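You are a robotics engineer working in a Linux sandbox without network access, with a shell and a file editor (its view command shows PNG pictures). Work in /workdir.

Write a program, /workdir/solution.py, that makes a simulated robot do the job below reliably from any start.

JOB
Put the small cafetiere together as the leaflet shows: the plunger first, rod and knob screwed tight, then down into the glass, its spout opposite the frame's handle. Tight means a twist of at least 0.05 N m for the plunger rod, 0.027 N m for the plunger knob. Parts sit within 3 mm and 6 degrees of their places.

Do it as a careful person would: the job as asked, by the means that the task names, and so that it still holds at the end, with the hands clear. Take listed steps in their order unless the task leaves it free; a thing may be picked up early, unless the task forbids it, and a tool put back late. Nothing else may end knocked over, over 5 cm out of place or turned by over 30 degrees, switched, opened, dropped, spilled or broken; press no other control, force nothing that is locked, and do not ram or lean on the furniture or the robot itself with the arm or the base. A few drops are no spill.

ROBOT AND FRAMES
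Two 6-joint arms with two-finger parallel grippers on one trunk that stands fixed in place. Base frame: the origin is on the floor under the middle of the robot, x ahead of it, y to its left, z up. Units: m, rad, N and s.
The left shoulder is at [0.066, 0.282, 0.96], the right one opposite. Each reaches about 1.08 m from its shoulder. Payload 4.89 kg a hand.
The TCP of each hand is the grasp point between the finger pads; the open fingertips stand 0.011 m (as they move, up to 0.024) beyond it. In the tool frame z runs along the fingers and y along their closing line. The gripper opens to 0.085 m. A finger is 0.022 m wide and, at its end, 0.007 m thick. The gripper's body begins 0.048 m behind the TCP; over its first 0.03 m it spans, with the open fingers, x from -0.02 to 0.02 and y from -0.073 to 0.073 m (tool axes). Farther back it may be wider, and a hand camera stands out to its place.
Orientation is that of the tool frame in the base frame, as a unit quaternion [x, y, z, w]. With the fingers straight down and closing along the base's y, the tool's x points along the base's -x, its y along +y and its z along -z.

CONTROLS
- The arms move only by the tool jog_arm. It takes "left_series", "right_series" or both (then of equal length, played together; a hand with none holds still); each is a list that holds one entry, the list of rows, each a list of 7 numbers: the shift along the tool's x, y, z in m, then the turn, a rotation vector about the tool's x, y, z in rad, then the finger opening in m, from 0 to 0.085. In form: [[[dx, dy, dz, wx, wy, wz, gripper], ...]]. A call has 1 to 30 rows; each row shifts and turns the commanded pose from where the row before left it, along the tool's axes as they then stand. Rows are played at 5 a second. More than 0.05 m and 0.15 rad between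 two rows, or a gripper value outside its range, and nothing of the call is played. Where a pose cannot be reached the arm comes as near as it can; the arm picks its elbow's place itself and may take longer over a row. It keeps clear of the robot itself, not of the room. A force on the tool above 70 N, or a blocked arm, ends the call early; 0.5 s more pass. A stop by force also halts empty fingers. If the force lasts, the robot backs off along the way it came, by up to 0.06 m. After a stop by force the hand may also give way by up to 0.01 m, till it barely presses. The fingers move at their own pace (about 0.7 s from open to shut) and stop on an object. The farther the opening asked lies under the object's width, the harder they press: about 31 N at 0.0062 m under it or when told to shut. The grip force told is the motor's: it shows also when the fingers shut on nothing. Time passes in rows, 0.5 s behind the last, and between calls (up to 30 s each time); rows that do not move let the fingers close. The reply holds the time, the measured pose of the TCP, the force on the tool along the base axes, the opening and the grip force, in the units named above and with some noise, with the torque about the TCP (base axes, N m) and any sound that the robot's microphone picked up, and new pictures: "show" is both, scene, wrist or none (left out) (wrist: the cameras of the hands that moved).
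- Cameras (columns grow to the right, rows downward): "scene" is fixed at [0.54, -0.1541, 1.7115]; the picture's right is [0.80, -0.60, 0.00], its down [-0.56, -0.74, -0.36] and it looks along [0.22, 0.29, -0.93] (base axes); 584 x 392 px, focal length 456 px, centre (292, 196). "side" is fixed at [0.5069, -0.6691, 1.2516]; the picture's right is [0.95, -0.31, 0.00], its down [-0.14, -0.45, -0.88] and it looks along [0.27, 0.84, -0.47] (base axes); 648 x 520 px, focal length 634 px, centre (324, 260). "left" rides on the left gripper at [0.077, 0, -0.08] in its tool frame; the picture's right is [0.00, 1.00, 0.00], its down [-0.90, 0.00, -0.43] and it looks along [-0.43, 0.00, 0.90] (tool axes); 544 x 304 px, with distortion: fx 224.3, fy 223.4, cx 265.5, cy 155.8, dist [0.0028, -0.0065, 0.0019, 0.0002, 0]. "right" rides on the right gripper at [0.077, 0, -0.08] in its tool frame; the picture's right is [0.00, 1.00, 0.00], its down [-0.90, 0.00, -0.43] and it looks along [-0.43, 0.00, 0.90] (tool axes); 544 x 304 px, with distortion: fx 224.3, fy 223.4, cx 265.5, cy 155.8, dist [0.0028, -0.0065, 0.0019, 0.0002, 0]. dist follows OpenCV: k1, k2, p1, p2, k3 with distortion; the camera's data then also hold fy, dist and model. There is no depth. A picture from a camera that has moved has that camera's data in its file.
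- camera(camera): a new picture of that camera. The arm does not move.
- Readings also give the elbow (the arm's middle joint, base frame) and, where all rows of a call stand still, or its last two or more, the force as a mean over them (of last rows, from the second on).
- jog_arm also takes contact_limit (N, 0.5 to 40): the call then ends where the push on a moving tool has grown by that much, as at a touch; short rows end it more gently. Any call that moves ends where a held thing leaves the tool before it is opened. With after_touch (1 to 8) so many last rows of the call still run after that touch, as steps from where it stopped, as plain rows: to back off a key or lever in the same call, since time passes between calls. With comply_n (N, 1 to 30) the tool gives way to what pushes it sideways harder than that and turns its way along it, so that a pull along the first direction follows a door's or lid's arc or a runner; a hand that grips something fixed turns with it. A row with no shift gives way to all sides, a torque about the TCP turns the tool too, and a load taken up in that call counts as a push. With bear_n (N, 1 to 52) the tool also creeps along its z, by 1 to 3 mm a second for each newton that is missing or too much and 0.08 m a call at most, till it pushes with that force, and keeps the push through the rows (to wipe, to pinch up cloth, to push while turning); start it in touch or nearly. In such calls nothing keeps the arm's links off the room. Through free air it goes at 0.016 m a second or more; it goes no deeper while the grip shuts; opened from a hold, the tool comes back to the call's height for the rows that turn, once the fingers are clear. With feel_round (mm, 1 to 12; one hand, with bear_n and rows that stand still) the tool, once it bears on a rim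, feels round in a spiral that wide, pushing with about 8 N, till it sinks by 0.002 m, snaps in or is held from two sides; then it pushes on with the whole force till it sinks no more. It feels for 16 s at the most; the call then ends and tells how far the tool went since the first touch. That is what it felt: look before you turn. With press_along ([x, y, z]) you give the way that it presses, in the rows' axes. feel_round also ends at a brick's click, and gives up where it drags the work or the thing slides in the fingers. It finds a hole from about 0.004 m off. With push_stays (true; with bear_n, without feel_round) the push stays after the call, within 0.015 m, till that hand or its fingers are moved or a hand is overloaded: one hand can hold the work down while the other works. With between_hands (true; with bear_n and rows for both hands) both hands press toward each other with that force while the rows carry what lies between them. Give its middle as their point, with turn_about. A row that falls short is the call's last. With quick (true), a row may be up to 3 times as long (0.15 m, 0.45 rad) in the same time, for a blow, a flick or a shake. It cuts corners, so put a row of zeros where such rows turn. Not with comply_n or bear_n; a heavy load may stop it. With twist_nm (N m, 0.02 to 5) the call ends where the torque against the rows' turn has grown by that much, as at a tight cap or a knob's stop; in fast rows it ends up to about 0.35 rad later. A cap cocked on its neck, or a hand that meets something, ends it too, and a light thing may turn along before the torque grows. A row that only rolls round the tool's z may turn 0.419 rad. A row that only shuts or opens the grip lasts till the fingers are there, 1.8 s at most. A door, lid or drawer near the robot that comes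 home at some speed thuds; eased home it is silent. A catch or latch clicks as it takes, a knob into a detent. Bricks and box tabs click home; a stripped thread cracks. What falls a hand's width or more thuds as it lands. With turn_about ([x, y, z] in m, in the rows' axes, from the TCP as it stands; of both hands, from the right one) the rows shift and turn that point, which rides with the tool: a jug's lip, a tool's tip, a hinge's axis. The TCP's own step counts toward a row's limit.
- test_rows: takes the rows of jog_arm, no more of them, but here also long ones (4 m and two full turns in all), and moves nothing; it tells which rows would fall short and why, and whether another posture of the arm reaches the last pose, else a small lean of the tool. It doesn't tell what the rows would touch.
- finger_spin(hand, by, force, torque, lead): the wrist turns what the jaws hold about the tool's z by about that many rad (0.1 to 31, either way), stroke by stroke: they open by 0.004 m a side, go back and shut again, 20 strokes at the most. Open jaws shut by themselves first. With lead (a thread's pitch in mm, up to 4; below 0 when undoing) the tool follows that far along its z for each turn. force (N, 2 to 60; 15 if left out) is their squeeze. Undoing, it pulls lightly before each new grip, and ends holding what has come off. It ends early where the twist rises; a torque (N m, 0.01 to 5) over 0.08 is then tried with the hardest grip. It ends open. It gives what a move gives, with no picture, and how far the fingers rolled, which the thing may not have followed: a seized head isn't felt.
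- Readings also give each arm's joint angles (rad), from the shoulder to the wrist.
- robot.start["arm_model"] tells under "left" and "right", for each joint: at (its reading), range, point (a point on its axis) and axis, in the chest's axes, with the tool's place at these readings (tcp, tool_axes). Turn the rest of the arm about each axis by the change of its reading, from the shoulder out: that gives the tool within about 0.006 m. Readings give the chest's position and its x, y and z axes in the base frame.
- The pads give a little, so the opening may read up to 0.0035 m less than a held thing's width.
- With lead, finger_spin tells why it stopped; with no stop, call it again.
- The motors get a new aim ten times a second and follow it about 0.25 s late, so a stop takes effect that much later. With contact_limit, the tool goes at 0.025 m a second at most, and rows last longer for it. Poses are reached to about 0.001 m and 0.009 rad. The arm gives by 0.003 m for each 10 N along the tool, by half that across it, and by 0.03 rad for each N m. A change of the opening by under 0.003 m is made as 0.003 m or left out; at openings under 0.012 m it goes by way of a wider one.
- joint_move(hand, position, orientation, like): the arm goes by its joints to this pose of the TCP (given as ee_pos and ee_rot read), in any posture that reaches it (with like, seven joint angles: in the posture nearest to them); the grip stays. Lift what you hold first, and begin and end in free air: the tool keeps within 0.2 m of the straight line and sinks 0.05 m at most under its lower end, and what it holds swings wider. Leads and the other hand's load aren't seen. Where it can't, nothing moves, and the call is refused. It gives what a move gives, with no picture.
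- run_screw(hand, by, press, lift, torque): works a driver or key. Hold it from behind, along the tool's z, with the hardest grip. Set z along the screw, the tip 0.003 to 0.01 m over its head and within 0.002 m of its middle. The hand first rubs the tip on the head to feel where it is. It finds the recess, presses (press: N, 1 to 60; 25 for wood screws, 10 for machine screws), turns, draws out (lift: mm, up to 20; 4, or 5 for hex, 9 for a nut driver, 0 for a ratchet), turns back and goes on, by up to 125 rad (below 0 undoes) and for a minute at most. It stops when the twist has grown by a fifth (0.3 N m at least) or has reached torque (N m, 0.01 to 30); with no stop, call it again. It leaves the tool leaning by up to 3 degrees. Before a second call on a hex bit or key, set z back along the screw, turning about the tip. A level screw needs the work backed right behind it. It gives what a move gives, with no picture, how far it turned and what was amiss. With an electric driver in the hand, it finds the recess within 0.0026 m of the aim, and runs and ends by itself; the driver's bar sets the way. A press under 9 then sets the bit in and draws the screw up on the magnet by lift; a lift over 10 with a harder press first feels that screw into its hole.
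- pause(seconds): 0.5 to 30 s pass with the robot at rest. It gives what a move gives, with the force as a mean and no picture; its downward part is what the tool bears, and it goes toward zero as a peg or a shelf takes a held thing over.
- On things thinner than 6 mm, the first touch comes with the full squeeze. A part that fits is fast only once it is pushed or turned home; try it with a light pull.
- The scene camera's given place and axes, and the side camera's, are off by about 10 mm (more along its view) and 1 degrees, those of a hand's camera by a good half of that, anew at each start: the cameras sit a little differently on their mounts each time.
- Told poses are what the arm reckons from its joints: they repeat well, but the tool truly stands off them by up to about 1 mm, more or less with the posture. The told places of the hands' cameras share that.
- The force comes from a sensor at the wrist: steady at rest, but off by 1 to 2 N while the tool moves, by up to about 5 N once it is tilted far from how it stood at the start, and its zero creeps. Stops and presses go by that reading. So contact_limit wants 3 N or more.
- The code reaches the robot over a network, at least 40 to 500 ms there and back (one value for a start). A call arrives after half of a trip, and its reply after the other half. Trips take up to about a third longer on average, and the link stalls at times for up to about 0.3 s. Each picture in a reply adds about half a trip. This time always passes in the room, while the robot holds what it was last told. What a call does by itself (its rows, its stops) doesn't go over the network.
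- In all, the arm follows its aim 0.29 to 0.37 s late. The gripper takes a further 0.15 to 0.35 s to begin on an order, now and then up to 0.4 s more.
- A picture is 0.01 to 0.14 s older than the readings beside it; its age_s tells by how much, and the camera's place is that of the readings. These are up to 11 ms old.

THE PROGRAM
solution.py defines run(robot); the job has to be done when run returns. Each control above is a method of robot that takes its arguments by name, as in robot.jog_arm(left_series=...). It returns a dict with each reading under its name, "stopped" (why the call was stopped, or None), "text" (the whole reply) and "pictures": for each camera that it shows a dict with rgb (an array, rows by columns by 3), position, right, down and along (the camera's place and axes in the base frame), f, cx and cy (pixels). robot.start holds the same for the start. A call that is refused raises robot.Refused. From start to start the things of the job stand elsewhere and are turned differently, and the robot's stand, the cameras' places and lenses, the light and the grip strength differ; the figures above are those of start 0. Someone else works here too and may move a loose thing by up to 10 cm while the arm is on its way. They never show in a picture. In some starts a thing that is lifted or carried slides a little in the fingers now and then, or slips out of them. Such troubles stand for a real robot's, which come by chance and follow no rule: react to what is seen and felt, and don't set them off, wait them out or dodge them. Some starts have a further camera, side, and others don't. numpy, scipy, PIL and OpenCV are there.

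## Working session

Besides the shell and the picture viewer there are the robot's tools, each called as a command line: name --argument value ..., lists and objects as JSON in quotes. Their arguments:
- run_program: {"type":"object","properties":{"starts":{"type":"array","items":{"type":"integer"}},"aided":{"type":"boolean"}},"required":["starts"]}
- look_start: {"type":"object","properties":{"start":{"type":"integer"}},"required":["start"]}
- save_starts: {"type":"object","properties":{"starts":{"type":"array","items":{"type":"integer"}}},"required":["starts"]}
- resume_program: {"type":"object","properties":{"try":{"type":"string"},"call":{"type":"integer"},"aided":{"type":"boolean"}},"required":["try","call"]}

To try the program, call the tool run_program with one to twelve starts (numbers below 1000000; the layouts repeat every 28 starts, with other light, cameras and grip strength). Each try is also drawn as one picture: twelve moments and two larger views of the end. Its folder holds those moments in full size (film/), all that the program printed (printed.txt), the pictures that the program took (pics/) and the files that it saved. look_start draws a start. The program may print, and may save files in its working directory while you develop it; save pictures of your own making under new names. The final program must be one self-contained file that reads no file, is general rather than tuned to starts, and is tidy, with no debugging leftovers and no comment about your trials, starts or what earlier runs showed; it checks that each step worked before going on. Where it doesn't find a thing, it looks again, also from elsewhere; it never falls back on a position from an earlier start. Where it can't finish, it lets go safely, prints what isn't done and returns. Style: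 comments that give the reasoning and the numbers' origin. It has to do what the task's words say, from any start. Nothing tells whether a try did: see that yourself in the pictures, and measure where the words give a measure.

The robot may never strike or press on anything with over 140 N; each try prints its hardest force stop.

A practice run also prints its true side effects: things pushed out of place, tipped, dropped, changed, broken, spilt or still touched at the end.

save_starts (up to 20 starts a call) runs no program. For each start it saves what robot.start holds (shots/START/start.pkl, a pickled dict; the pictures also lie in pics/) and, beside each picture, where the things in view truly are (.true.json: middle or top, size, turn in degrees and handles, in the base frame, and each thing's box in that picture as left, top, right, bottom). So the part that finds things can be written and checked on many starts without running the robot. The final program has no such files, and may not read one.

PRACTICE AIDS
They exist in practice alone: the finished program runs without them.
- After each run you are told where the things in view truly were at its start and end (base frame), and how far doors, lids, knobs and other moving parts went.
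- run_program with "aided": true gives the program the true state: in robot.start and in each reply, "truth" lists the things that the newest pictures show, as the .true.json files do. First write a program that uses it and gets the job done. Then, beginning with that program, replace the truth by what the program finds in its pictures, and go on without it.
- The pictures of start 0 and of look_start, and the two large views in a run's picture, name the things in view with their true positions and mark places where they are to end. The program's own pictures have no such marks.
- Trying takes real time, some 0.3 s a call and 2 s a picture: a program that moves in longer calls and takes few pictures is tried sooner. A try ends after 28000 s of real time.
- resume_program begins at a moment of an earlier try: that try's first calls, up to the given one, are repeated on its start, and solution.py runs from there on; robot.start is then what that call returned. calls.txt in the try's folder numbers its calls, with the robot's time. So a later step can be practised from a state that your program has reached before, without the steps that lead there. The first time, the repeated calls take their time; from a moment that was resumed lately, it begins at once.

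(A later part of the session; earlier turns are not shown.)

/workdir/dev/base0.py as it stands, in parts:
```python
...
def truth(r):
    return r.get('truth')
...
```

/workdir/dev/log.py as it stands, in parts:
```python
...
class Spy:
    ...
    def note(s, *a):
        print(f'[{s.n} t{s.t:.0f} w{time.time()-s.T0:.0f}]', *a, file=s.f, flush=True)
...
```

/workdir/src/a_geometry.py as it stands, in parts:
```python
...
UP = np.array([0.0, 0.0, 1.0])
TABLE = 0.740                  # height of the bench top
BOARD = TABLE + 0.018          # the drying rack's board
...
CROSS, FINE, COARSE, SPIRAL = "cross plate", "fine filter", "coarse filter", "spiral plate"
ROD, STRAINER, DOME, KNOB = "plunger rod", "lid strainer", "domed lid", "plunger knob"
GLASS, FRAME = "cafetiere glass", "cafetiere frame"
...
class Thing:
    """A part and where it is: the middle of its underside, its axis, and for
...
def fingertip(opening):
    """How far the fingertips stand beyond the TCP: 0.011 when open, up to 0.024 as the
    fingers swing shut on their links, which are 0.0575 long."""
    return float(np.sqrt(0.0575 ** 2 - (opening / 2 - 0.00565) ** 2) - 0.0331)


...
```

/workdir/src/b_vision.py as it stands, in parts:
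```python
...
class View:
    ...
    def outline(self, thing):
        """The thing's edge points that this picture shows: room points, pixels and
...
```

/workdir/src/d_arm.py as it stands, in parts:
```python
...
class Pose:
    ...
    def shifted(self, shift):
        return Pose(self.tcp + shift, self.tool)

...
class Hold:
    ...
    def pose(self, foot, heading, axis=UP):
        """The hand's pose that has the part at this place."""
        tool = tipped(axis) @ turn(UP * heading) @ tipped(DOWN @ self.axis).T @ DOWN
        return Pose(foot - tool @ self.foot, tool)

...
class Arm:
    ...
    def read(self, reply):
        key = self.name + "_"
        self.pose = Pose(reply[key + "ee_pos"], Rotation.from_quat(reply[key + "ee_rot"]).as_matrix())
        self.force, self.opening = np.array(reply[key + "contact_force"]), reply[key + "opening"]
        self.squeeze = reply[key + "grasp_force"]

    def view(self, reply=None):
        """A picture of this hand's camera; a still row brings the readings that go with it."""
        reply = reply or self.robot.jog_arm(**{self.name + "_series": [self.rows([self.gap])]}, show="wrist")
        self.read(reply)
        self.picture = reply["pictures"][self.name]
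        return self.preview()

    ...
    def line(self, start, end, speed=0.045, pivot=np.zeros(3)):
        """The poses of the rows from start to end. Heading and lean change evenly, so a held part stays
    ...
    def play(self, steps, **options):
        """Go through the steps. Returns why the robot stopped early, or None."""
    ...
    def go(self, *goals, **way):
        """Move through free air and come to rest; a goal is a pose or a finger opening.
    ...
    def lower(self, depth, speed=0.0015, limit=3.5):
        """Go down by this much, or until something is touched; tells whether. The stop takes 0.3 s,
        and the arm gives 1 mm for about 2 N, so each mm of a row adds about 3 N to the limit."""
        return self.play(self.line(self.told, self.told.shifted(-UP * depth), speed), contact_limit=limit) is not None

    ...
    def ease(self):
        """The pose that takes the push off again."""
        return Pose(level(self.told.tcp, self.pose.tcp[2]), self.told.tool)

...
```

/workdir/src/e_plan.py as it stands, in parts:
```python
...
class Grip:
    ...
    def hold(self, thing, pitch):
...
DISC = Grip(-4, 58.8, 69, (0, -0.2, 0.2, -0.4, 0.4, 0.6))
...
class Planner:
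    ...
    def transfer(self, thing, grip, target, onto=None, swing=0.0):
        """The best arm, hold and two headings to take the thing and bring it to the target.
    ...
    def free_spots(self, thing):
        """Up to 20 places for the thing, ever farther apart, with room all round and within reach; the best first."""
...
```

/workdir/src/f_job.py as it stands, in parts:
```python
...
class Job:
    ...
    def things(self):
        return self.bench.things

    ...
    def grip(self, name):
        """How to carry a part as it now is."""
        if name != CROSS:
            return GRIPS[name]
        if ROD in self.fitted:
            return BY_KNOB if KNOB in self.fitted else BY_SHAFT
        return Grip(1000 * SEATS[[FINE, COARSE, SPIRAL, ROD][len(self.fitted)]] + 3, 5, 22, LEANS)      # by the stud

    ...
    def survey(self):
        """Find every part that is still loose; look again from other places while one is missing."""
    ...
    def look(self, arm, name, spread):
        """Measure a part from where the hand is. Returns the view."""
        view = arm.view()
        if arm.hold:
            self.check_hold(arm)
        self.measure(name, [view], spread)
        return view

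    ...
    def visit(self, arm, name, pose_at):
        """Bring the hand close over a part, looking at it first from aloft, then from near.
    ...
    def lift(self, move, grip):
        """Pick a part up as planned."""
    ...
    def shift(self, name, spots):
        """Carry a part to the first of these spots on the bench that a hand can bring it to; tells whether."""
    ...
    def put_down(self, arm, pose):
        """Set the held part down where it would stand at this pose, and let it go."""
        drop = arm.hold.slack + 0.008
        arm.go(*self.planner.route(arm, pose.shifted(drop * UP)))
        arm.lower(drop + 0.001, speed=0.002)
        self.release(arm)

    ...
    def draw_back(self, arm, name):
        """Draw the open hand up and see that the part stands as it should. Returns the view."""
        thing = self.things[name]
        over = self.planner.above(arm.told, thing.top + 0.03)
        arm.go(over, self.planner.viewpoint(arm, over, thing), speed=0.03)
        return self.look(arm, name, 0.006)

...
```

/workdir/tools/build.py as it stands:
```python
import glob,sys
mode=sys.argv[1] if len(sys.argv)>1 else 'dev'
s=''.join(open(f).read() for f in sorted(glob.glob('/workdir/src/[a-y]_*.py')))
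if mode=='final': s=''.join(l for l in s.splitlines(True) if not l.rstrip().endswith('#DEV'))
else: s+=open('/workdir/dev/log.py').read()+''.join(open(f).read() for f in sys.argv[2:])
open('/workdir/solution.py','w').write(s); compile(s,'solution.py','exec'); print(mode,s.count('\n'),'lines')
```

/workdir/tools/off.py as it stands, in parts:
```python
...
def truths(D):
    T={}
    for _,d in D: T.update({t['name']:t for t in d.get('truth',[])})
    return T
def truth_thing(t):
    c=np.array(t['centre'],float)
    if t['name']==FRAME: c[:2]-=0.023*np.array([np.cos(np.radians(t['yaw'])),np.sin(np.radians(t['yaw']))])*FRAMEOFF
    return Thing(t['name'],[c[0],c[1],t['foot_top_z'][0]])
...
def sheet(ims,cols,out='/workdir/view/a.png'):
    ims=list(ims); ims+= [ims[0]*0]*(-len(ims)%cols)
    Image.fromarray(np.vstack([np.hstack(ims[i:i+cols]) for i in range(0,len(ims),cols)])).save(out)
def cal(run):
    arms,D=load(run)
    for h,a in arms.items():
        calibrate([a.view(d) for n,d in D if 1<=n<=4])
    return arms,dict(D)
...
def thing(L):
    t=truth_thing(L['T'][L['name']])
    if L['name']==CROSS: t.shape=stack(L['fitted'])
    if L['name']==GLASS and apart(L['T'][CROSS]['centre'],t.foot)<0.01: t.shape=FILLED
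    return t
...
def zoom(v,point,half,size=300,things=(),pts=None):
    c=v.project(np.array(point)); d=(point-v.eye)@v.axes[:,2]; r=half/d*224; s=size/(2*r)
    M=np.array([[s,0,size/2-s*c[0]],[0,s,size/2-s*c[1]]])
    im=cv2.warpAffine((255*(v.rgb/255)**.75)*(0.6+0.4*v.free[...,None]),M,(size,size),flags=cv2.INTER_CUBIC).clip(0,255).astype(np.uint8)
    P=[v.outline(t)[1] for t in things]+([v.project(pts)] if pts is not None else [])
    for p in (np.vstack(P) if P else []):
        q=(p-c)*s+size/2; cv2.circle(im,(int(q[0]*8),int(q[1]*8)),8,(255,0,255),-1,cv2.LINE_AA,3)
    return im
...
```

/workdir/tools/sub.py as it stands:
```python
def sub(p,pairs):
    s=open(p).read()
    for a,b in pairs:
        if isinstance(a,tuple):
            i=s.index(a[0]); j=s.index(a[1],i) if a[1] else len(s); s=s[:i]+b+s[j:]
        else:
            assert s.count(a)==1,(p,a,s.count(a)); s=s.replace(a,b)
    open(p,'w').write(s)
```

View /workdir/runs/027_start209/film.png

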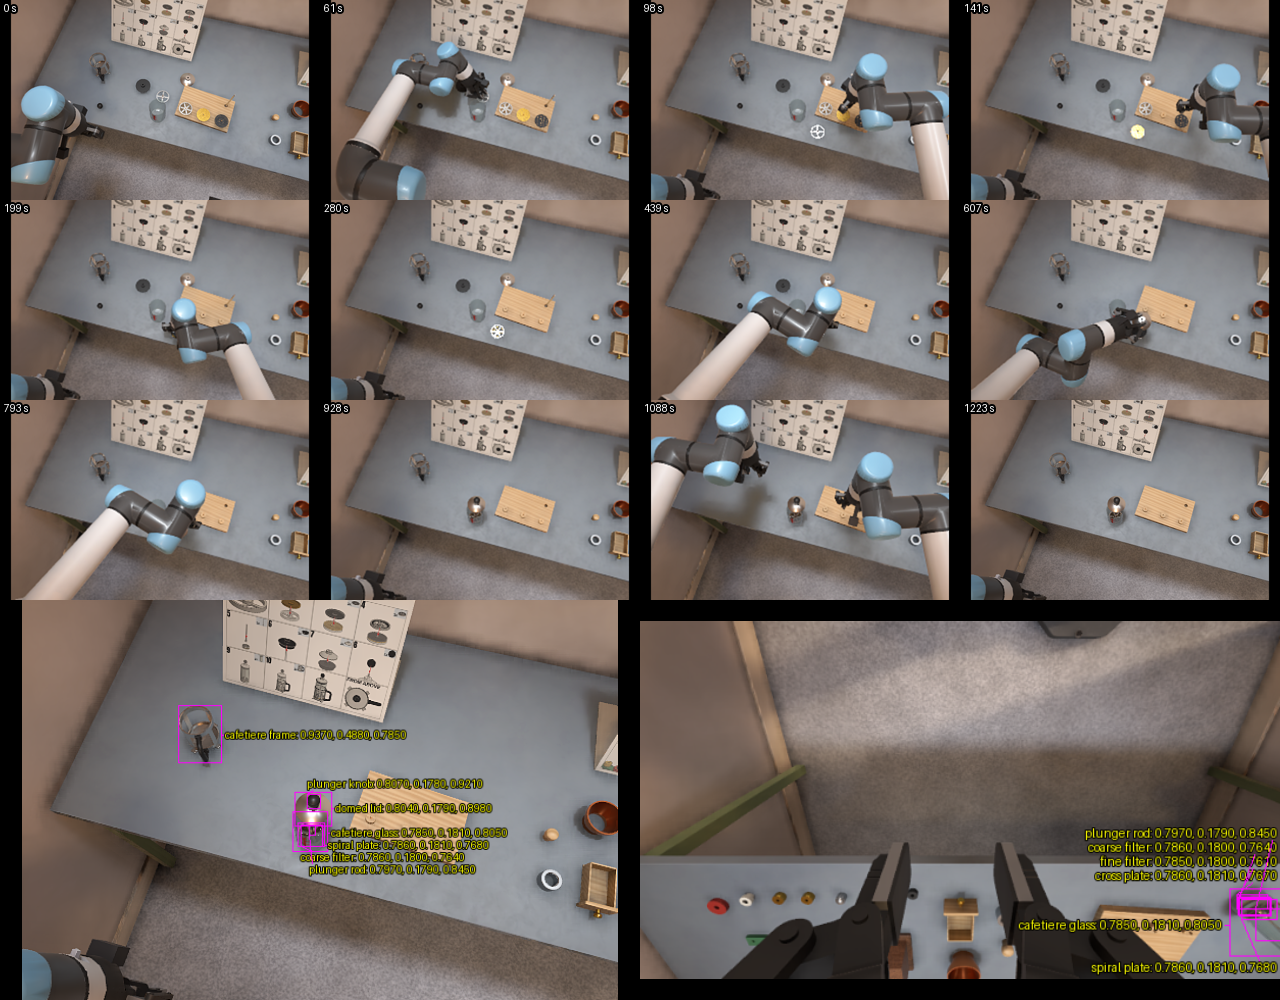

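```bash
cd /workdir; cat > dev/e7.py <<'EOF'

def run(robot):
    spy = Spy(robot); job = Job(spy); P = job.planner
    try:
        job.survey(); name = FINE if int(spy.start['pictures']['left']['rgb'].sum()) % 2 else COARSE
        job.shift(name, P.free_spots(job.things[name]))
        for feel, up, under in [(0, 0, 3), (0, 0, 2), (1, 0, 3), (1, 1.5, 3), (1, 0, 7), (1, 1.5, 2), (1, 1.5, 4), (1, 0.5, 2.6), (0, 0, 4), (1, 3, 3)]:
            t = job.things[name]; arm, hold, heading, _ = P.transfer(t, DISC, t); arm.gap = 0.065 if feel else 0.069
            t = hold.thing = job.visit(arm, name, lambda t: hold.pose(t.foot, heading, t.axis)); pose = hold.pose(t.foot, heading)
            arm.lower(arm.told.tcp[2] - pose.tcp[2] - 0.004, speed=0.005, limit=7); arm.told = arm.pose
            arm.go(pose.shifted(0.002 * UP * feel)); zero = arm.force[2]; touch = None
            if feel:
                touch = arm.lower(0.007, speed=0.001), round((arm.pose.tcp[2] - fingertip(arm.opening) - TABLE) * 1e3, 1), round(arm.force[2] - zero, 1)
                arm.go(arm.told.shifted(up * 0.001 * UP))
            z0, f0 = arm.pose.tcp[2], arm.force[2] - zero
            arm.play([0.0588 - under / 1000]); arm.play([arm.gap] * 2)
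            a = round((z0 - fingertip(0.0588) - TABLE) * 1e3, 1), round(f0, 1), '->', round((arm.pose.tcp[2] - fingertip(0.0588) - TABLE) * 1e3, 1), round(arm.force[2] - zero, 1), arm.opening, arm.squeeze
            top = arm.told.shifted(0.02 * UP); s = arm.play(arm.line(arm.told, top, 0.01) + [top]); arm.view(); T = spy.truth[name]
            b = bool(s), arm.opening, arm.squeeze, 'overlap', round((T['foot_top_z'][1] - arm.pose.tcp[2] + fingertip(0.0588)) * 1e3, 1), T.get('tilt')
            spy.note('TRIAL', arm.name[0], round(np.arcsin(-hold.axis[0]), 2), (feel, up, under), touch, *a, '|', *b)
            arm.told = arm.pose; arm.lower(0.018, speed=0.003); arm.go(arm.ease(), 0.069)
            arm.go(arm.told.shifted(0.05 * UP)); job.look(arm, name, 0.02)
    except Exception:
        spy.note(traceback.format_exc()); print('CRASH', traceback.format_exc().splitlines()[-1])
EOF
python tools/build.py dev dev/e7.py
```

```text
dev 1931 lines
```

run_program --starts '[211,212,213,214,215]' --aided true

```text
start 211: the program ran to its end; ended at 326 s after 177 calls; force stops 0; side effects: none; picture: runs/028_start211/film.png
truly, at the start (base frame, m): cafetiere frame middle [0.936, 0.189, 0.785], turned -26.0 degrees; cafetiere glass middle [0.678, 0.326, 0.805], turned 28.0 degrees; cross plate middle [0.774, 0.126, 0.753], turned -151.0 degrees; fine filter middle [0.792, -0.125, 0.769], turned 90.0 degrees; coarse filter middle [0.792, -0.207, 0.769], turned 90.0 degrees; spiral plate middle [0.792, -0.043, 0.771], turned 90.0 degrees; lid strainer middle [0.973, 0.001, 0.752], turned -131.0 degrees; domed lid middle [0.695, -0.063, 0.752], turned 120.0 degrees; plunger rod middle [0.872, -0.21, 0.818], turned 90.0 degrees; plunger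 knob middle [0.799, 0.277, 0.751], turned -156.0 degrees; drying rack middle [0.83, -0.125, 0.758], turned -90.0 degrees; ring burr middle [0.77, -0.44, 0.752], turned 90.0 degrees; crank knob middle [0.87, -0.43, 0.757], turned 90.0 degrees
truly, at the end (base frame, m): cafetiere frame middle [0.936, 0.189, 0.785], turned -26.0 degrees; cafetiere glass middle [0.678, 0.326, 0.805], turned 28.0 degrees; cross plate middle [0.774, 0.126, 0.753], turned -151.0 degrees; fine filter middle [0.792, -0.125, 0.769], turned 90.0 degrees; coarse filter middle [0.792, -0.207, 0.769], turned 75.0 degrees; spiral plate middle [0.792, -0.043, 0.771], turned 90.0 degrees; lid strainer middle [0.973, 0.001, 0.752], turned -131.0 degrees; domed lid middle [0.695, -0.063, 0.752], turned 120.0 degrees; plunger rod middle [0.872, -0.21, 0.818], turned 90.0 degrees; plunger knob middle [0.799, 0.277, 0.751], turned -156.0 degrees; drying rack middle [0.83, -0.125, 0.758], turned -90.0 degrees; crank knob middle [0.87, -0.43, 0.757], turned 90.0 degrees; ring burr middle [0.77, -0.44, 0.752], turned 90.0 degrees; grounds drawer middle [0.771, -0.54, 0.76], turned -90.0 degrees; bean hopper middle [0.93, -0.53, 0.763], turned 90.0 degrees

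start 212: the program ran to its end; ended at 311 s after 178 calls; force stops 0; side effects: none; picture: runs/028_start212/film.png
truly, at the start (base frame, m): cafetiere frame middle [0.869, 0.11, 0.785], turned -54.0 degrees; cafetiere glass middle [0.806, 0.296, 0.805], turned -54.0 degrees; cross plate middle [0.719, 0.146, 0.753], turned 68.0 degrees; fine filter middle [0.734, -0.231, 0.769], turned 100.0 degrees; coarse filter middle [0.749, -0.311, 0.769], turned 100.0 degrees; spiral plate middle [0.719, -0.15, 0.771], turned 100.0 degrees; lid strainer middle [0.726, 0.017, 0.752], turned -130.0 degrees; domed lid middle [0.933, -0.061, 0.752], turned 52.0 degrees; plunger rod middle [0.828, -0.3, 0.818], turned 100.0 degrees; plunger knob middle [0.629, -0.081, 0.751], turned 43.0 degrees; drying rack middle [0.771, -0.224, 0.758], turned -80.0 degrees; ring burr middle [0.72, -0.49, 0.752], turned 90.0 degrees; crank knob middle [0.82, -0.48, 0.757], turned 90.0 degrees
truly, at the end (base frame, m): cafetiere frame middle [0.869, 0.11, 0.785], turned -54.0 degrees; cafetiere glass middle [0.806, 0.296, 0.805], turned -54.0 degrees; cross plate middle [0.719, 0.146, 0.753], turned 68.0 degrees; fine filter middle [0.735, -0.23, 0.769], turned 105.0 degrees; coarse filter middle [0.749, -0.311, 0.769], turned 100.0 degrees; spiral plate middle [0.719, -0.15, 0.771], turned 100.0 degrees; lid strainer middle [0.726, 0.017, 0.752], turned -130.0 degrees; domed lid middle [0.933, -0.061, 0.752], turned 52.0 degrees; plunger rod middle [0.828, -0.3, 0.818], turned 100.0 degrees; plunger knob middle [0.629, -0.081, 0.751], turned 43.0 degrees; drying rack middle [0.772, -0.224, 0.758], turned -80.0 degrees; ring burr middle [0.72, -0.49, 0.752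], turned 90.0 degrees; crank knob middle [0.82, -0.48, 0.757], turned 90.0 degrees; grounds drawer middle [0.721, -0.59, 0.76], turned -90.0 degrees; bean hopper middle [0.88, -0.58, 0.763], turned 90.0 degrees

start 213: the program ran to its end; ended at 297 s after 176 calls; force stops 0; side effects: none; picture: runs/028_start213/film.png
truly, at the start (base frame, m): cafetiere frame middle [0.896, 0.092, 0.785], turned -113.0 degrees; cafetiere glass middle [0.795, 0.249, 0.805], turned -18.0 degrees; cross plate middle [0.966, -0.167, 0.753], turned -136.0 degrees; fine filter middle [0.701, -0.129, 0.769], turned 71.0 degrees; coarse filter middle [0.674, -0.206, 0.769], turned 71.0 degrees; spiral plate middle [0.728, -0.052, 0.771], turned 71.0 degrees; lid strainer middle [0.802, -0.113, 0.77], turned -34.0 degrees; domed lid middle [0.724, -0.344, 0.752], turned -100.0 degrees; plunger rod middle [0.748, -0.236, 0.818], turned 71.0 degrees; plunger knob middle [0.717, 0.09, 0.751], turned 11.0 degrees; ring burr middle [0.72, -0.49, 0.752], turned 90.0 degrees; drying rack middle [0.737, -0.142, 0.758], turned -109.0 degrees; grounds drawer middle [0.721, -0.59, 0.76], turned -90.0 degrees
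truly, at the end (base frame, m): cafetiere frame middle [0.896, 0.092, 0.785], turned -113.0 degrees; cafetiere glass middle [0.795, 0.249, 0.805], turned -18.0 degrees; cross plate middle [0.966, -0.167, 0.753], turned -136.0 degrees; fine filter middle [0.701, -0.129, 0.769], turned 71.0 degrees; coarse filter middle [0.673, -0.206, 0.769], turned 60.0 degrees; spiral plate middle [0.728, -0.052, 0.771], turned 71.0 degrees; lid strainer middle [0.802, -0.113, 0.77], turned -34.0 degrees; domed lid middle [0.724, -0.344, 0.752], turned -100.0 degrees; plunger rod middle [0.748, -0.236, 0.818], turned 71.0 degrees; plunger knob middle [0.717, 0.09, 0.751], turned 11.0 degrees; drying rack middle [0.736, -0.142, 0.758], turned -109.0 degrees; ring burr middle [0.72, -0.49, 0.752], turned 90.0 degrees; crank knob middle [0.82, -0.48, 0.757], turned 90.0 degrees; grounds drawer middle [0.721, -0.59, 0.76], turned -90.0 degrees; bean hopper middle [0.88, -0.58, 0.763], turned 90.0 degrees

start 214: the program ran to its end; ended at 338 s after 178 calls; force stops 0; side effects: none; picture: runs/028_start214/film.png
truly, at the start (base frame, m): cafetiere frame middle [0.82, 0.166, 0.785], turned 174.0 degrees; cafetiere glass middle [0.664, 0.437, 0.805], turned -156.0 degrees; cross plate middle [0.879, -0.119, 0.753], turned 178.0 degrees; fine filter middle [0.696, -0.076, 0.769], turned 80.0 degrees; coarse filter middle [0.682, -0.157, 0.769], turned 80.0 degrees; spiral plate middle [0.709, 0.005, 0.771], turned 80.0 degrees; lid strainer middle [0.629, 0.251, 0.752], turned -52.0 degrees; domed lid middle [0.679, 0.116, 0.752], turned 60.0 degrees; plunger rod middle [0.76, -0.173, 0.818], turned 80.0 degrees; plunger knob middle [0.932, 0.206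, 0.751], turned 43.0 degrees; drying rack middle [0.733, -0.083, 0.758], turned -100.0 degrees; ring burr middle [0.72, -0.39, 0.752], turned 90.0 degrees; crank knob middle [0.82, -0.38, 0.757], turned 90.0 degrees; grounds drawer middle [0.721, -0.49, 0.76], turned -90.0 degrees
truly, at the end (base frame, m): cafetiere frame middle [0.82, 0.166, 0.785], turned 174.0 degrees; cafetiere glass middle [0.664, 0.437, 0.805], turned -156.0 degrees; cross plate middle [0.879, -0.119, 0.753], turned 178.0 degrees; fine filter middle [0.696, -0.077, 0.769], turned 75.0 degrees; coarse filter middle [0.682, -0.157, 0.769], turned 80.0 degrees; spiral plate middle [0.71, 0.005, 0.771], turned 80.0 degrees; lid strainer middle [0.629, 0.251, 0.752], turned -52.0 degrees; domed lid middle [0.679, 0.116, 0.752], turned 60.0 degrees; plunger rod middle [0.76, -0.174, 0.818], turned 80.0 degrees; plunger knob middle [0.932, 0.206, 0.751], turned 43.0 degrees; drying rack middle [0.733, -0.083, 0.758], turned -100.0 degrees; ring burr middle [0.72, -0.39, 0.752], turned 90.0 degrees; crank knob middle [0.82, -0.38, 0.757], turned 90.0 degrees; grounds drawer middle [0.721, -0.49, 0.76], turned -90.0 degrees; bean hopper middle [0.88, -0.48, 0.763], turned 90.0 degrees

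start 215: the program ran to its end; ended at 340 s after 178 calls; force stops 0; side effects: none; picture: runs/028_start215/film.png
truly, at the start (base frame, m): cafetiere frame middle [0.886, 0.066, 0.785], turned 179.0 degrees; cafetiere glass middle [0.848, 0.276, 0.805], turned 133.0 degrees; cross plate middle [0.698, -0.223, 0.753], turned -127.0 degrees; fine filter middle [0.792, -0.225, 0.769], turned 90.0 degrees; coarse filter middle [0.792, -0.307, 0.769], turned 90.0 degrees; spiral plate middle [0.792, -0.143, 0.771], turned 90.0 degrees; lid strainer middle [0.975, -0.074, 0.752], turned 43.0 degrees; domed lid middle [0.7, -0.102, 0.752], turned -145.0 degrees; plunger rod middle [0.872, -0.31, 0.818], turned 90.0 degrees; plunger knob middle [0.696, -0.009, 0.751], turned 51.0 degrees; ring burr middle [0.77, -0.54, 0.752], turned 90.0 degrees; crank knob middle [0.87, -0.53, 0.757], turned 90.0 degrees; grounds drawer middle [0.771, -0.64, 0.76], turned -90.0 degrees; drying rack middle [0.83, -0.225, 0.758], turned -90.0 degrees
truly, at the end (base frame, m): cafetiere frame middle [0.886, 0.066, 0.785], turned 179.0 degrees; cafetiere glass middle [0.848, 0.276, 0.805], turned 133.0 degrees; cross plate middle [0.698, -0.223, 0.753], turned -127.0 degrees; fine filter middle [0.793, -0.226, 0.769], turned 90.0 degrees; coarse filter middle [0.792, -0.307, 0.769], turned 90.0 degrees; spiral plate middle [0.792, -0.143, 0.771], turned 90.0 degrees; lid strainer middle [0.975, -0.074, 0.752], turned 43.0 degrees; domed lid middle [0.7, -0.102, 0.752], turned -145.0 degrees; plunger rod middle [0.872, -0.31, 0.818], turned 90.0 degrees; plunger knob middle [0.696, -0.009, 0.751], turned 51.0 degrees; drying rack middle [0.83, -0.225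, 0.758], turned -90.0 degrees; crank knob middle [0.87, -0.53, 0.757], turned 90.0 degrees; ring burr middle [0.77, -0.54, 0.752], turned 90.0 degrees; leaflet middle [1.172, -0.064, 0.873], turned -80.0 degrees; grounds drawer middle [0.771, -0.64, 0.76], turned -90.0 degrees; bean hopper middle [0.93, -0.63, 0.763], turned 90.0 degrees
```

```bash
cd /workdir; python - <<'EOF'
s=open('dev/e7.py').read()
s=s.replace("        job.shift(name, P.free_spots(job.things[name]))\n","""        t = job.things[name]
        for spot in P.free_spots(t):
            if move := P.transfer(t, DISC, Thing(name, spot + 0.012 * UP)): break
        arm, hold, _, there = move; job.lift(move, DISC); job.put_down(arm, hold.pose(spot + 0.006 * UP, there))
        job.things[name] = Thing(name, spot); job.draw_back(arm, name); assert spy.truth[name]['centre'][2] < 0.745
""")
open('dev/e7.py','w').write(s)
EOF
python tools/build.py dev dev/e7.py
```

```text
dev 1935 lines
```

run_program --starts '[211,212,213,215]' --aided true

```text
start 211: the program ran to its end; ended at 341 s after 193 calls; force stops 0; side effects: none; picture: runs/029_start211/film.png
truly, at the start (base frame, m): cafetiere frame middle [0.936, 0.189, 0.785], turned -26.0 degrees; cafetiere glass middle [0.678, 0.326, 0.805], turned 28.0 degrees; cross plate middle [0.774, 0.126, 0.753], turned -151.0 degrees; fine filter middle [0.792, -0.125, 0.769], turned 90.0 degrees; coarse filter middle [0.792, -0.207, 0.769], turned 90.0 degrees; spiral plate middle [0.792, -0.043, 0.771], turned 90.0 degrees; lid strainer middle [0.973, 0.001, 0.752], turned -131.0 degrees; domed lid middle [0.695, -0.063, 0.752], turned 120.0 degrees; plunger rod middle [0.872, -0.21, 0.818], turned 90.0 degrees;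 plunger knob middle [0.799, 0.277, 0.751], turned -156.0 degrees; drying rack middle [0.83, -0.125, 0.758], turned -90.0 degrees; ring burr middle [0.77, -0.44, 0.752], turned 90.0 degrees; crank knob middle [0.87, -0.43, 0.757], turned 90.0 degrees
truly, at the end (base frame, m): cafetiere frame middle [0.936, 0.189, 0.785], turned -26.0 degrees; cafetiere glass middle [0.678, 0.326, 0.805], turned 28.0 degrees; cross plate middle [0.774, 0.126, 0.753], turned -151.0 degrees; fine filter middle [0.792, -0.125, 0.769], turned 90.0 degrees; coarse filter middle [0.81, -0.31, 0.741], turned 90.0 degrees; spiral plate middle [0.792, -0.043, 0.771], turned 90.0 degrees; lid strainer middle [0.973, 0.001, 0.752], turned -131.0 degrees; domed lid middle [0.695, -0.063, 0.752], turned 120.0 degrees; plunger rod middle [0.872, -0.21, 0.818], turned 90.0 degrees; plunger knob middle [0.799, 0.277, 0.751], turned -156.0 degrees; crank knob middle [0.87, -0.43, 0.757], turned 90.0 degrees; ring burr middle [0.77, -0.44, 0.752], turned 90.0 degrees; drying rack middle [0.83, -0.125, 0.758], turned -90.0 degrees; grounds drawer middle [0.771, -0.54, 0.76], turned -90.0 degrees; bean hopper middle [0.93, -0.53, 0.763], turned 90.0 degrees

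start 212: the program ran to its end; ended at 322 s after 192 calls; force stops 0; side effects: none; picture: runs/029_start212/film.png
truly, at the start (base frame, m): cafetiere frame middle [0.869, 0.11, 0.785], turned -54.0 degrees; cafetiere glass middle [0.806, 0.296, 0.805], turned -54.0 degrees; cross plate middle [0.719, 0.146, 0.753], turned 68.0 degrees; fine filter middle [0.734, -0.231, 0.769], turned 100.0 degrees; coarse filter middle [0.749, -0.311, 0.769], turned 100.0 degrees; spiral plate middle [0.719, -0.15, 0.771], turned 100.0 degrees; lid strainer middle [0.726, 0.017, 0.752], turned -130.0 degrees; domed lid middle [0.933, -0.061, 0.752], turned 52.0 degrees; plunger rod middle [0.828, -0.3, 0.818], turned 100.0 degrees; plunger knob middle [0.629, -0.081, 0.751], turned 43.0 degrees; drying rack middle [0.771, -0.224, 0.758], turned -80.0 degrees; ring burr middle [0.72, -0.49, 0.752], turned 90.0 degrees; crank knob middle [0.82, -0.48, 0.757], turned 90.0 degrees
truly, at the end (base frame, m): cafetiere frame middle [0.869, 0.11, 0.785], turned -54.0 degrees; cafetiere glass middle [0.806, 0.296, 0.805], turned -54.0 degrees; cross plate middle [0.719, 0.146, 0.753], turned 68.0 degrees; fine filter middle [0.65, -0.249, 0.741], turned 165.0 degrees; coarse filter middle [0.749, -0.311, 0.769], turned 100.0 degrees; spiral plate middle [0.719, -0.15, 0.771], turned 100.0 degrees; lid strainer middle [0.726, 0.017, 0.752], turned -130.0 degrees; domed lid middle [0.933, -0.061, 0.752], turned 52.0 degrees; plunger rod middle [0.828, -0.3, 0.818], turned 100.0 degrees; plunger knob middle [0.629, -0.081, 0.751], turned 43.0 degrees; drying rack middle [0.771, -0.224, 0.758], turned -80.0 degrees; ring burr middle [0.72, -0.49, 0.752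], turned 90.0 degrees; crank knob middle [0.82, -0.48, 0.757], turned 90.0 degrees; grounds drawer middle [0.721, -0.59, 0.76], turned -90.0 degrees; bean hopper middle [0.88, -0.58, 0.763], turned 90.0 degrees

start 213: the program ran to its end; ended at 323 s after 195 calls; force stops 0; side effects: none; picture: runs/029_start213/film.png
truly, at the start (base frame, m): cafetiere frame middle [0.896, 0.092, 0.785], turned -113.0 degrees; cafetiere glass middle [0.795, 0.249, 0.805], turned -18.0 degrees; cross plate middle [0.966, -0.167, 0.753], turned -136.0 degrees; fine filter middle [0.701, -0.129, 0.769], turned 71.0 degrees; coarse filter middle [0.674, -0.206, 0.769], turned 71.0 degrees; spiral plate middle [0.728, -0.052, 0.771], turned 71.0 degrees; lid strainer middle [0.802, -0.113, 0.77], turned -34.0 degrees; domed lid middle [0.724, -0.344, 0.752], turned -100.0 degrees; plunger rod middle [0.748, -0.236, 0.818], turned 71.0 degrees; plunger knob middle [0.717, 0.09, 0.751], turned 11.0 degrees; ring burr middle [0.72, -0.49, 0.752], turned 90.0 degrees; drying rack middle [0.737, -0.142, 0.758], turned -109.0 degrees; grounds drawer middle [0.721, -0.59, 0.76], turned -90.0 degrees
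truly, at the end (base frame, m): cafetiere frame middle [0.896, 0.092, 0.785], turned -113.0 degrees; cafetiere glass middle [0.795, 0.249, 0.805], turned -18.0 degrees; cross plate middle [0.966, -0.167, 0.753], turned -136.0 degrees; fine filter middle [0.701, -0.129, 0.769], turned 71.0 degrees; coarse filter middle [0.644, -0.289, 0.741], turned 45.0 degrees; spiral plate middle [0.728, -0.052, 0.771], turned 71.0 degrees; lid strainer middle [0.802, -0.113, 0.77], turned -34.0 degrees; domed lid middle [0.724, -0.344, 0.752], turned -100.0 degrees; plunger rod middle [0.748, -0.236, 0.818], turned 71.0 degrees; plunger knob middle [0.717, 0.09, 0.751], turned 11.0 degrees; drying rack middle [0.737, -0.142, 0.758], turned -109.0 degrees; ring burr middle [0.72, -0.49, 0.752], turned 90.0 degrees; crank knob middle [0.82, -0.48, 0.757], turned 90.0 degrees; grounds drawer middle [0.721, -0.59, 0.76], turned -90.0 degrees; bean hopper middle [0.88, -0.58, 0.763], turned 90.0 degrees

start 215: the program ran to its end; ended at 351 s after 192 calls; force stops 0; side effects: none; picture: runs/029_start215/film.png
truly, at the start (base frame, m): cafetiere frame middle [0.886, 0.066, 0.785], turned 179.0 degrees; cafetiere glass middle [0.848, 0.276, 0.805], turned 133.0 degrees; cross plate middle [0.698, -0.223, 0.753], turned -127.0 degrees; fine filter middle [0.792, -0.225, 0.769], turned 90.0 degrees; coarse filter middle [0.792, -0.307, 0.769], turned 90.0 degrees; spiral plate middle [0.792, -0.143, 0.771], turned 90.0 degrees; lid strainer middle [0.975, -0.074, 0.752], turned 43.0 degrees; domed lid middle [0.7, -0.102, 0.752], turned -145.0 degrees; plunger rod middle [0.872, -0.31, 0.818], turned 90.0 degrees; plunger knob middle [0.696, -0.009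, 0.751], turned 51.0 degrees; ring burr middle [0.77, -0.54, 0.752], turned 90.0 degrees; crank knob middle [0.87, -0.53, 0.757], turned 90.0 degrees; grounds drawer middle [0.771, -0.64, 0.76], turned -90.0 degrees; drying rack middle [0.83, -0.225, 0.758], turned -90.0 degrees
truly, at the end (base frame, m): cafetiere frame middle [0.886, 0.066, 0.785], turned 179.0 degrees; cafetiere glass middle [0.848, 0.276, 0.805], turned 133.0 degrees; cross plate middle [0.698, -0.223, 0.753], turned -127.0 degrees; fine filter middle [0.74, -0.412, 0.741], turned 90.0 degrees; coarse filter middle [0.792, -0.307, 0.769], turned 90.0 degrees; spiral plate middle [0.792, -0.143, 0.771], turned 90.0 degrees; lid strainer middle [0.975, -0.074, 0.752], turned 43.0 degrees; domed lid middle [0.7, -0.102, 0.752], turned -145.0 degrees; plunger rod middle [0.872, -0.31, 0.818], turned 90.0 degrees; plunger knob middle [0.696, -0.009, 0.751], turned 51.0 degrees; ring burr middle [0.77, -0.54, 0.752], turned 90.0 degrees; crank knob middle [0.87, -0.53, 0.757], turned 90.0 degrees; drying rack middle [0.83, -0.225, 0.758], turned -90.0 degrees; grounds drawer middle [0.771, -0.64, 0.76], turned -90.0 degrees; bean hopper middle [0.93, -0.63, 0.763], turned 90.0 degrees; crank middle [0.715, -0.779, 0.752], turned -90.0 degrees
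```

```bash
cd /workdir; for r in runs/029_*; do echo $r; grep "TRIAL\|Error" $r/log.txt | sed 's/^[^]]*] TRIAL//; s/np.float64(\([^)]*\))/\1/g'; done
```

```text
runs/029_start211
 r -0.0 (0, 0, 3) None 0.7 0.0 -> 0.6 -0.1 0.0568 3.6 | False 0.0568 3.8 overlap 2.8 0
 r -0.0 (0, 0, 2) None 0.6 0.0 -> 0.8 1.3 0.0568 0.4 | False 0.0568 0.0 overlap 1.8 0
 r -0.0 (1, 0, 3) (True, -0.2, 0.7) -1.6 0.1 -> 0.3 4.3 0.0568 17.2 | True 0.0568 3.9 overlap 2.8 0
 r -0.0 (1, 1.5, 3) (True, -0.2, 0.7) -0.5 0.0 -> 0.3 2.8 0.0573 3.3 | False 0.0573 3.4 overlap 3.5 0
 r -0.0 (1, 0, 7) (True, 0.1, 0.8) -1.3 0.3 -> 0.2 4.0 0.0568 18.2 | False 0.0568 17.9 overlap 2.8 0
 r -0.0 (1, 1.5, 2) (True, -0.3, 0.5) -0.7 -0.7 -> 0.2 2.3 0.0575 0.4 | False 0.0575 0.0 overlap -15.9 0
 r -0.0 (1, 1.5, 4) (True, 0.1, 0.4) -0.7 -0.1 -> 0.3 1.8 0.0568 17.2 | False 0.0568 17.9 overlap 2.6 0
 r -0.0 (1, 0.5, 2.6) (True, 0.0, 0.9) -1.6 0.6 -> 0.2 4.0 0.0568 1.6 | False 0.0568 1.7 overlap 2.4 0
 r -0.0 (0, 0, 4) None 0.5 0.0 -> 0.5 0.1 0.0568 17.7 | False 0.0568 17.6 overlap 2.2 0
 r -0.0 (1, 3, 3) (True, -0.2, 0.8) 1.3 0.1 -> 1.8 1.2 0.0568 0.9 | False 0.0564 0.1 overlap -18.0 0
runs/029_start212
 r -0.0 (0, 0, 3) None 0.2 0.0 -> 0.4 0.1 0.0576 17.5 | False 0.0576 17.2 overlap 2.9 0
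 r -0.0 (0, 0, 2) None 0.5 0.0 -> 0.3 1.7 0.0573 1.2 | False 0.0573 0.5 overlap 3.0 0
 r -0.0 (1, 0, 3) (True, -0.1, 0.9) -1.6 0.4 -> 0.3 5.1 0.0573 3.3 | False 0.0573 3.0 overlap 3.1 0
 r -0.0 (1, 1.5, 3) (True, 0.0, 0.4) -0.6 -0.1 -> 0.3 2.1 0.0573 3.8 | False 0.0573 3.3 overlap 2.6 0
 r -0.0 (1, 0, 7) (True, 0.0, 0.3) -1.5 0.2 -> 0.2 3.9 0.0573 17.0 | False 0.0573 16.8 overlap 2.4 0
 r -0.0 (1, 1.5, 2) (True, 0.0, 0.2) -0.7 -0.4 -> 0.1 2.1 0.0576 0.7 | False 0.0576 0.1 overlap -16.6 0
 r -0.0 (1, 1.5, 4) (True, 0.2, 0.9) -0.5 -0.1 -> 0.2 2.3 0.0568 17.5 | False 0.0568 17.8 overlap 2.1 0
 r -0.0 (1, 0.5, 2.6) (True, 0.2, 0.7) -1.4 0.6 -> 0.1 3.5 0.0568 1.4 | False 0.0568 1.5 overlap 3.1 0
 r -0.0 (0, 0, 4) None 0.5 0.0 -> 0.9 1.1 0.0568 18.3 | False 0.0568 18.9 overlap 2.7 0
 r -0.0 (1, 3, 3) (True, -0.3, 0.0) 1.4 -0.7 -> 1.9 0.8 0.0568 0.7 | False 0.0563 0.1 overlap -18.7 0
runs/029_start213
 r -0.2 (0, 0, 3) None 2.4 0.0 -> 4.8 0.7 0.056 0.1 | False 0.0556 0.1 overlap -21.2 0
 r -0.0 (0, 0, 2) None 0.9 0.0 -> 2.5 4.5 0.0576 1.3 | False 0.0572 0.0 overlap -17.3 0
 r -0.0 (1, 0, 3) (True, 0.1, 0.7) -1.5 0.7 -> 0.2 4.8 0.0589 17.5 | False 0.0589 17.7 overlap 2.5 0
 r -0.0 (1, 1.5, 3) (True, 0.1, 0.5) -0.7 -0.3 -> 0.4 0.9 0.0583 18.1 | False 0.0583 17.5 overlap 2.4 0
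 r -0.0 (1, 0, 7) (True, -0.1, 0.4) -1.7 0.1 -> 0.2 3.5 0.0583 16.7 | False 0.0583 16.4 overlap 2.6 0
 r -0.0 (1, 1.5, 2) (True, 0.1, 0.5) -0.8 -0.2 -> 0.3 2.5 0.0583 27.4 | False 0.0583 27.1 overlap 2.4 0
 r -0.2 (1, 1.5, 4) (True, 1.6, 0.7) 1.3 -0.5 -> 2.1 0.6 0.0576 18.1 | False 0.0576 17.9 overlap 1.4 0
 r -0.0 (1, 0.5, 2.6) (True, 0.1, 1.3) -1.5 0.8 -> 0.3 3.1 0.0569 1.1 | False 0.0569 1.2 overlap 2.7 0
 r -0.0 (0, 0, 4) None 0.4 0.0 -> 0.4 0.3 0.0572 18.3 | False 0.0572 18.2 overlap 2.6 0
 r -0.0 (1, 3, 3) (True, 0.1, 1.1) 1.3 -0.6 -> 2.0 1.6 0.0569 0.5 | False 0.0563 0.1 overlap -18.0 0
runs/029_start215
 r -0.0 (0, 0, 3) None 0.5 0.0 -> 0.5 0.2 0.0573 2.3 | False 0.0573 2.1 overlap 2.4 0
 r -0.0 (0, 0, 2) None 0.6 0.0 -> 0.7 0.5 0.0573 0.0 | False 0.0567 0.1 overlap -17.6 0
 r -0.0 (1, 0, 3) (True, 0.1, 0.6) -1.5 0.3 -> 0.6 3.1 0.0573 1.8 | False 0.0573 1.7 overlap 2.6 0
 r -0.0 (1, 1.5, 3) (True, -0.0, 0.8) -0.4 -0.2 -> 0.4 2.1 0.0567 2.1 | False 0.0567 2.3 overlap 2.2 0
 r -0.0 (1, 0, 7) (True, 0.1, 1.1) -1.4 0.5 -> 0.6 4.1 0.0567 20.5 | False 0.0567 20.6 overlap 2.9 0
 r -0.0 (1, 1.5, 2) (True, 0.1, 1.1) -0.6 0.2 -> 0.2 2.1 0.0576 0.7 | False 0.0576 0.1 overlap -16.6 0
 r -0.0 (1, 1.5, 4) (True, 0.1, 0.7) 0.1 -0.2 -> 0.5 0.7 0.0567 3.2 | False 0.0567 2.8 overlap 2.1 0
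 r -0.0 (1, 0.5, 2.6) (True, 0.1, 0.8) -1.4 0.5 -> 0.2 3.1 0.0576 1.3 | False 0.0573 0.7 overlap 2.8 0
 r -0.0 (0, 0, 4) None 0.6 0.0 -> 0.6 0.2 0.0567 4.3 | False 0.0567 4.0 overlap 2.7 0
 r -0.0 (1, 3, 3) (True, -0.1, 0.9) 1.3 -0.4 -> 2.6 2.1 0.0561 0.2 | False 0.0561 0.1 overlap -18.3 0
```

```bash
cd /workdir; cat > /tmp/p.py <<'EOF'
exec(open('/workdir/tools/sub.py').read())
sub('src/f_job.py',[
("""        zero = arm.force[2]
        arm.go(grip.shut)
""","""        zero = arm.force[2]
        if name in (FINE, COARSE) and thing.bottom < BOARD + 0.003:
            # A fallen filter stands only 3 mm high. The fingers would ride up on it unless they bear on
            # the ground; shutting from 6 mm over its width, they reach 1.5 mm farther and do so with 4 N.
            arm.go(grip.width + 0.006)
            arm.lower(0.005, speed=0.001)
        arm.go(grip.shut)
"""),
])
EOF
python /tmp/p.py
cat > /tmp/q.py <<'EOF'
exec(open('/workdir/tools/off.py').read())
ims=[]
for run,n in (('runs/027_start209',382),('runs/023_start160',348),('runs/023_start163',384)):
    arms,D=cal(run); T=truths([(k,d) for k,d in D.items() if k<=n]); g=truth_thing(T[GLASS])
    print(run,{p[:7]:(T[p]['centre'],T[p].get('tilt')) for p in (GLASS,CROSS,STRAINER,DOME,KNOB)})
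    V=[arms[h].view(D[k]) for h in arms for k in range(n-3,n+1)]
    V=sorted(V,key=lambda v:-v.outline(g)[3])[:4]
    ims+=[zoom(v,g.foot+.11*UP,.11,260,[g]) for v in V]
sheet(ims,4)
EOF
OMP_NUM_THREADS=1 python /tmp/q.py
```

```text
runs/027_start209 {'cafetie': ([0.785, 0.181, 0.805], 0), 'cross p': ([0.786, 0.181, 0.767], 8), 'lid str': ([0.802, 0.178, 0.884], 5), 'domed l': ([0.804, 0.179, 0.898], 5), 'plunger': ([0.807, 0.178, 0.921], 8)}
runs/023_start160 {'cafetie': ([0.713, 0.311, 0.805], 0), 'cross p': ([0.713, 0.309, 0.86], 21), 'lid str': ([0.718, 0.299, 0.89], 19), 'domed l': ([0.72, 0.293, 0.903], 19), 'plunger': ([0.734, 0.258, 1.005], 21)}
runs/023_start163 {'cafetie': ([0.952, 0.294, 0.805], 0), 'cross p': ([0.952, 0.292, 0.859], 25), 'lid str': ([0.953, 0.277, 0.89], 22), 'domed l': ([0.953, 0.271, 0.903], 22), 'plunger': ([0.955, 0.226, 1.0], 25)}
```

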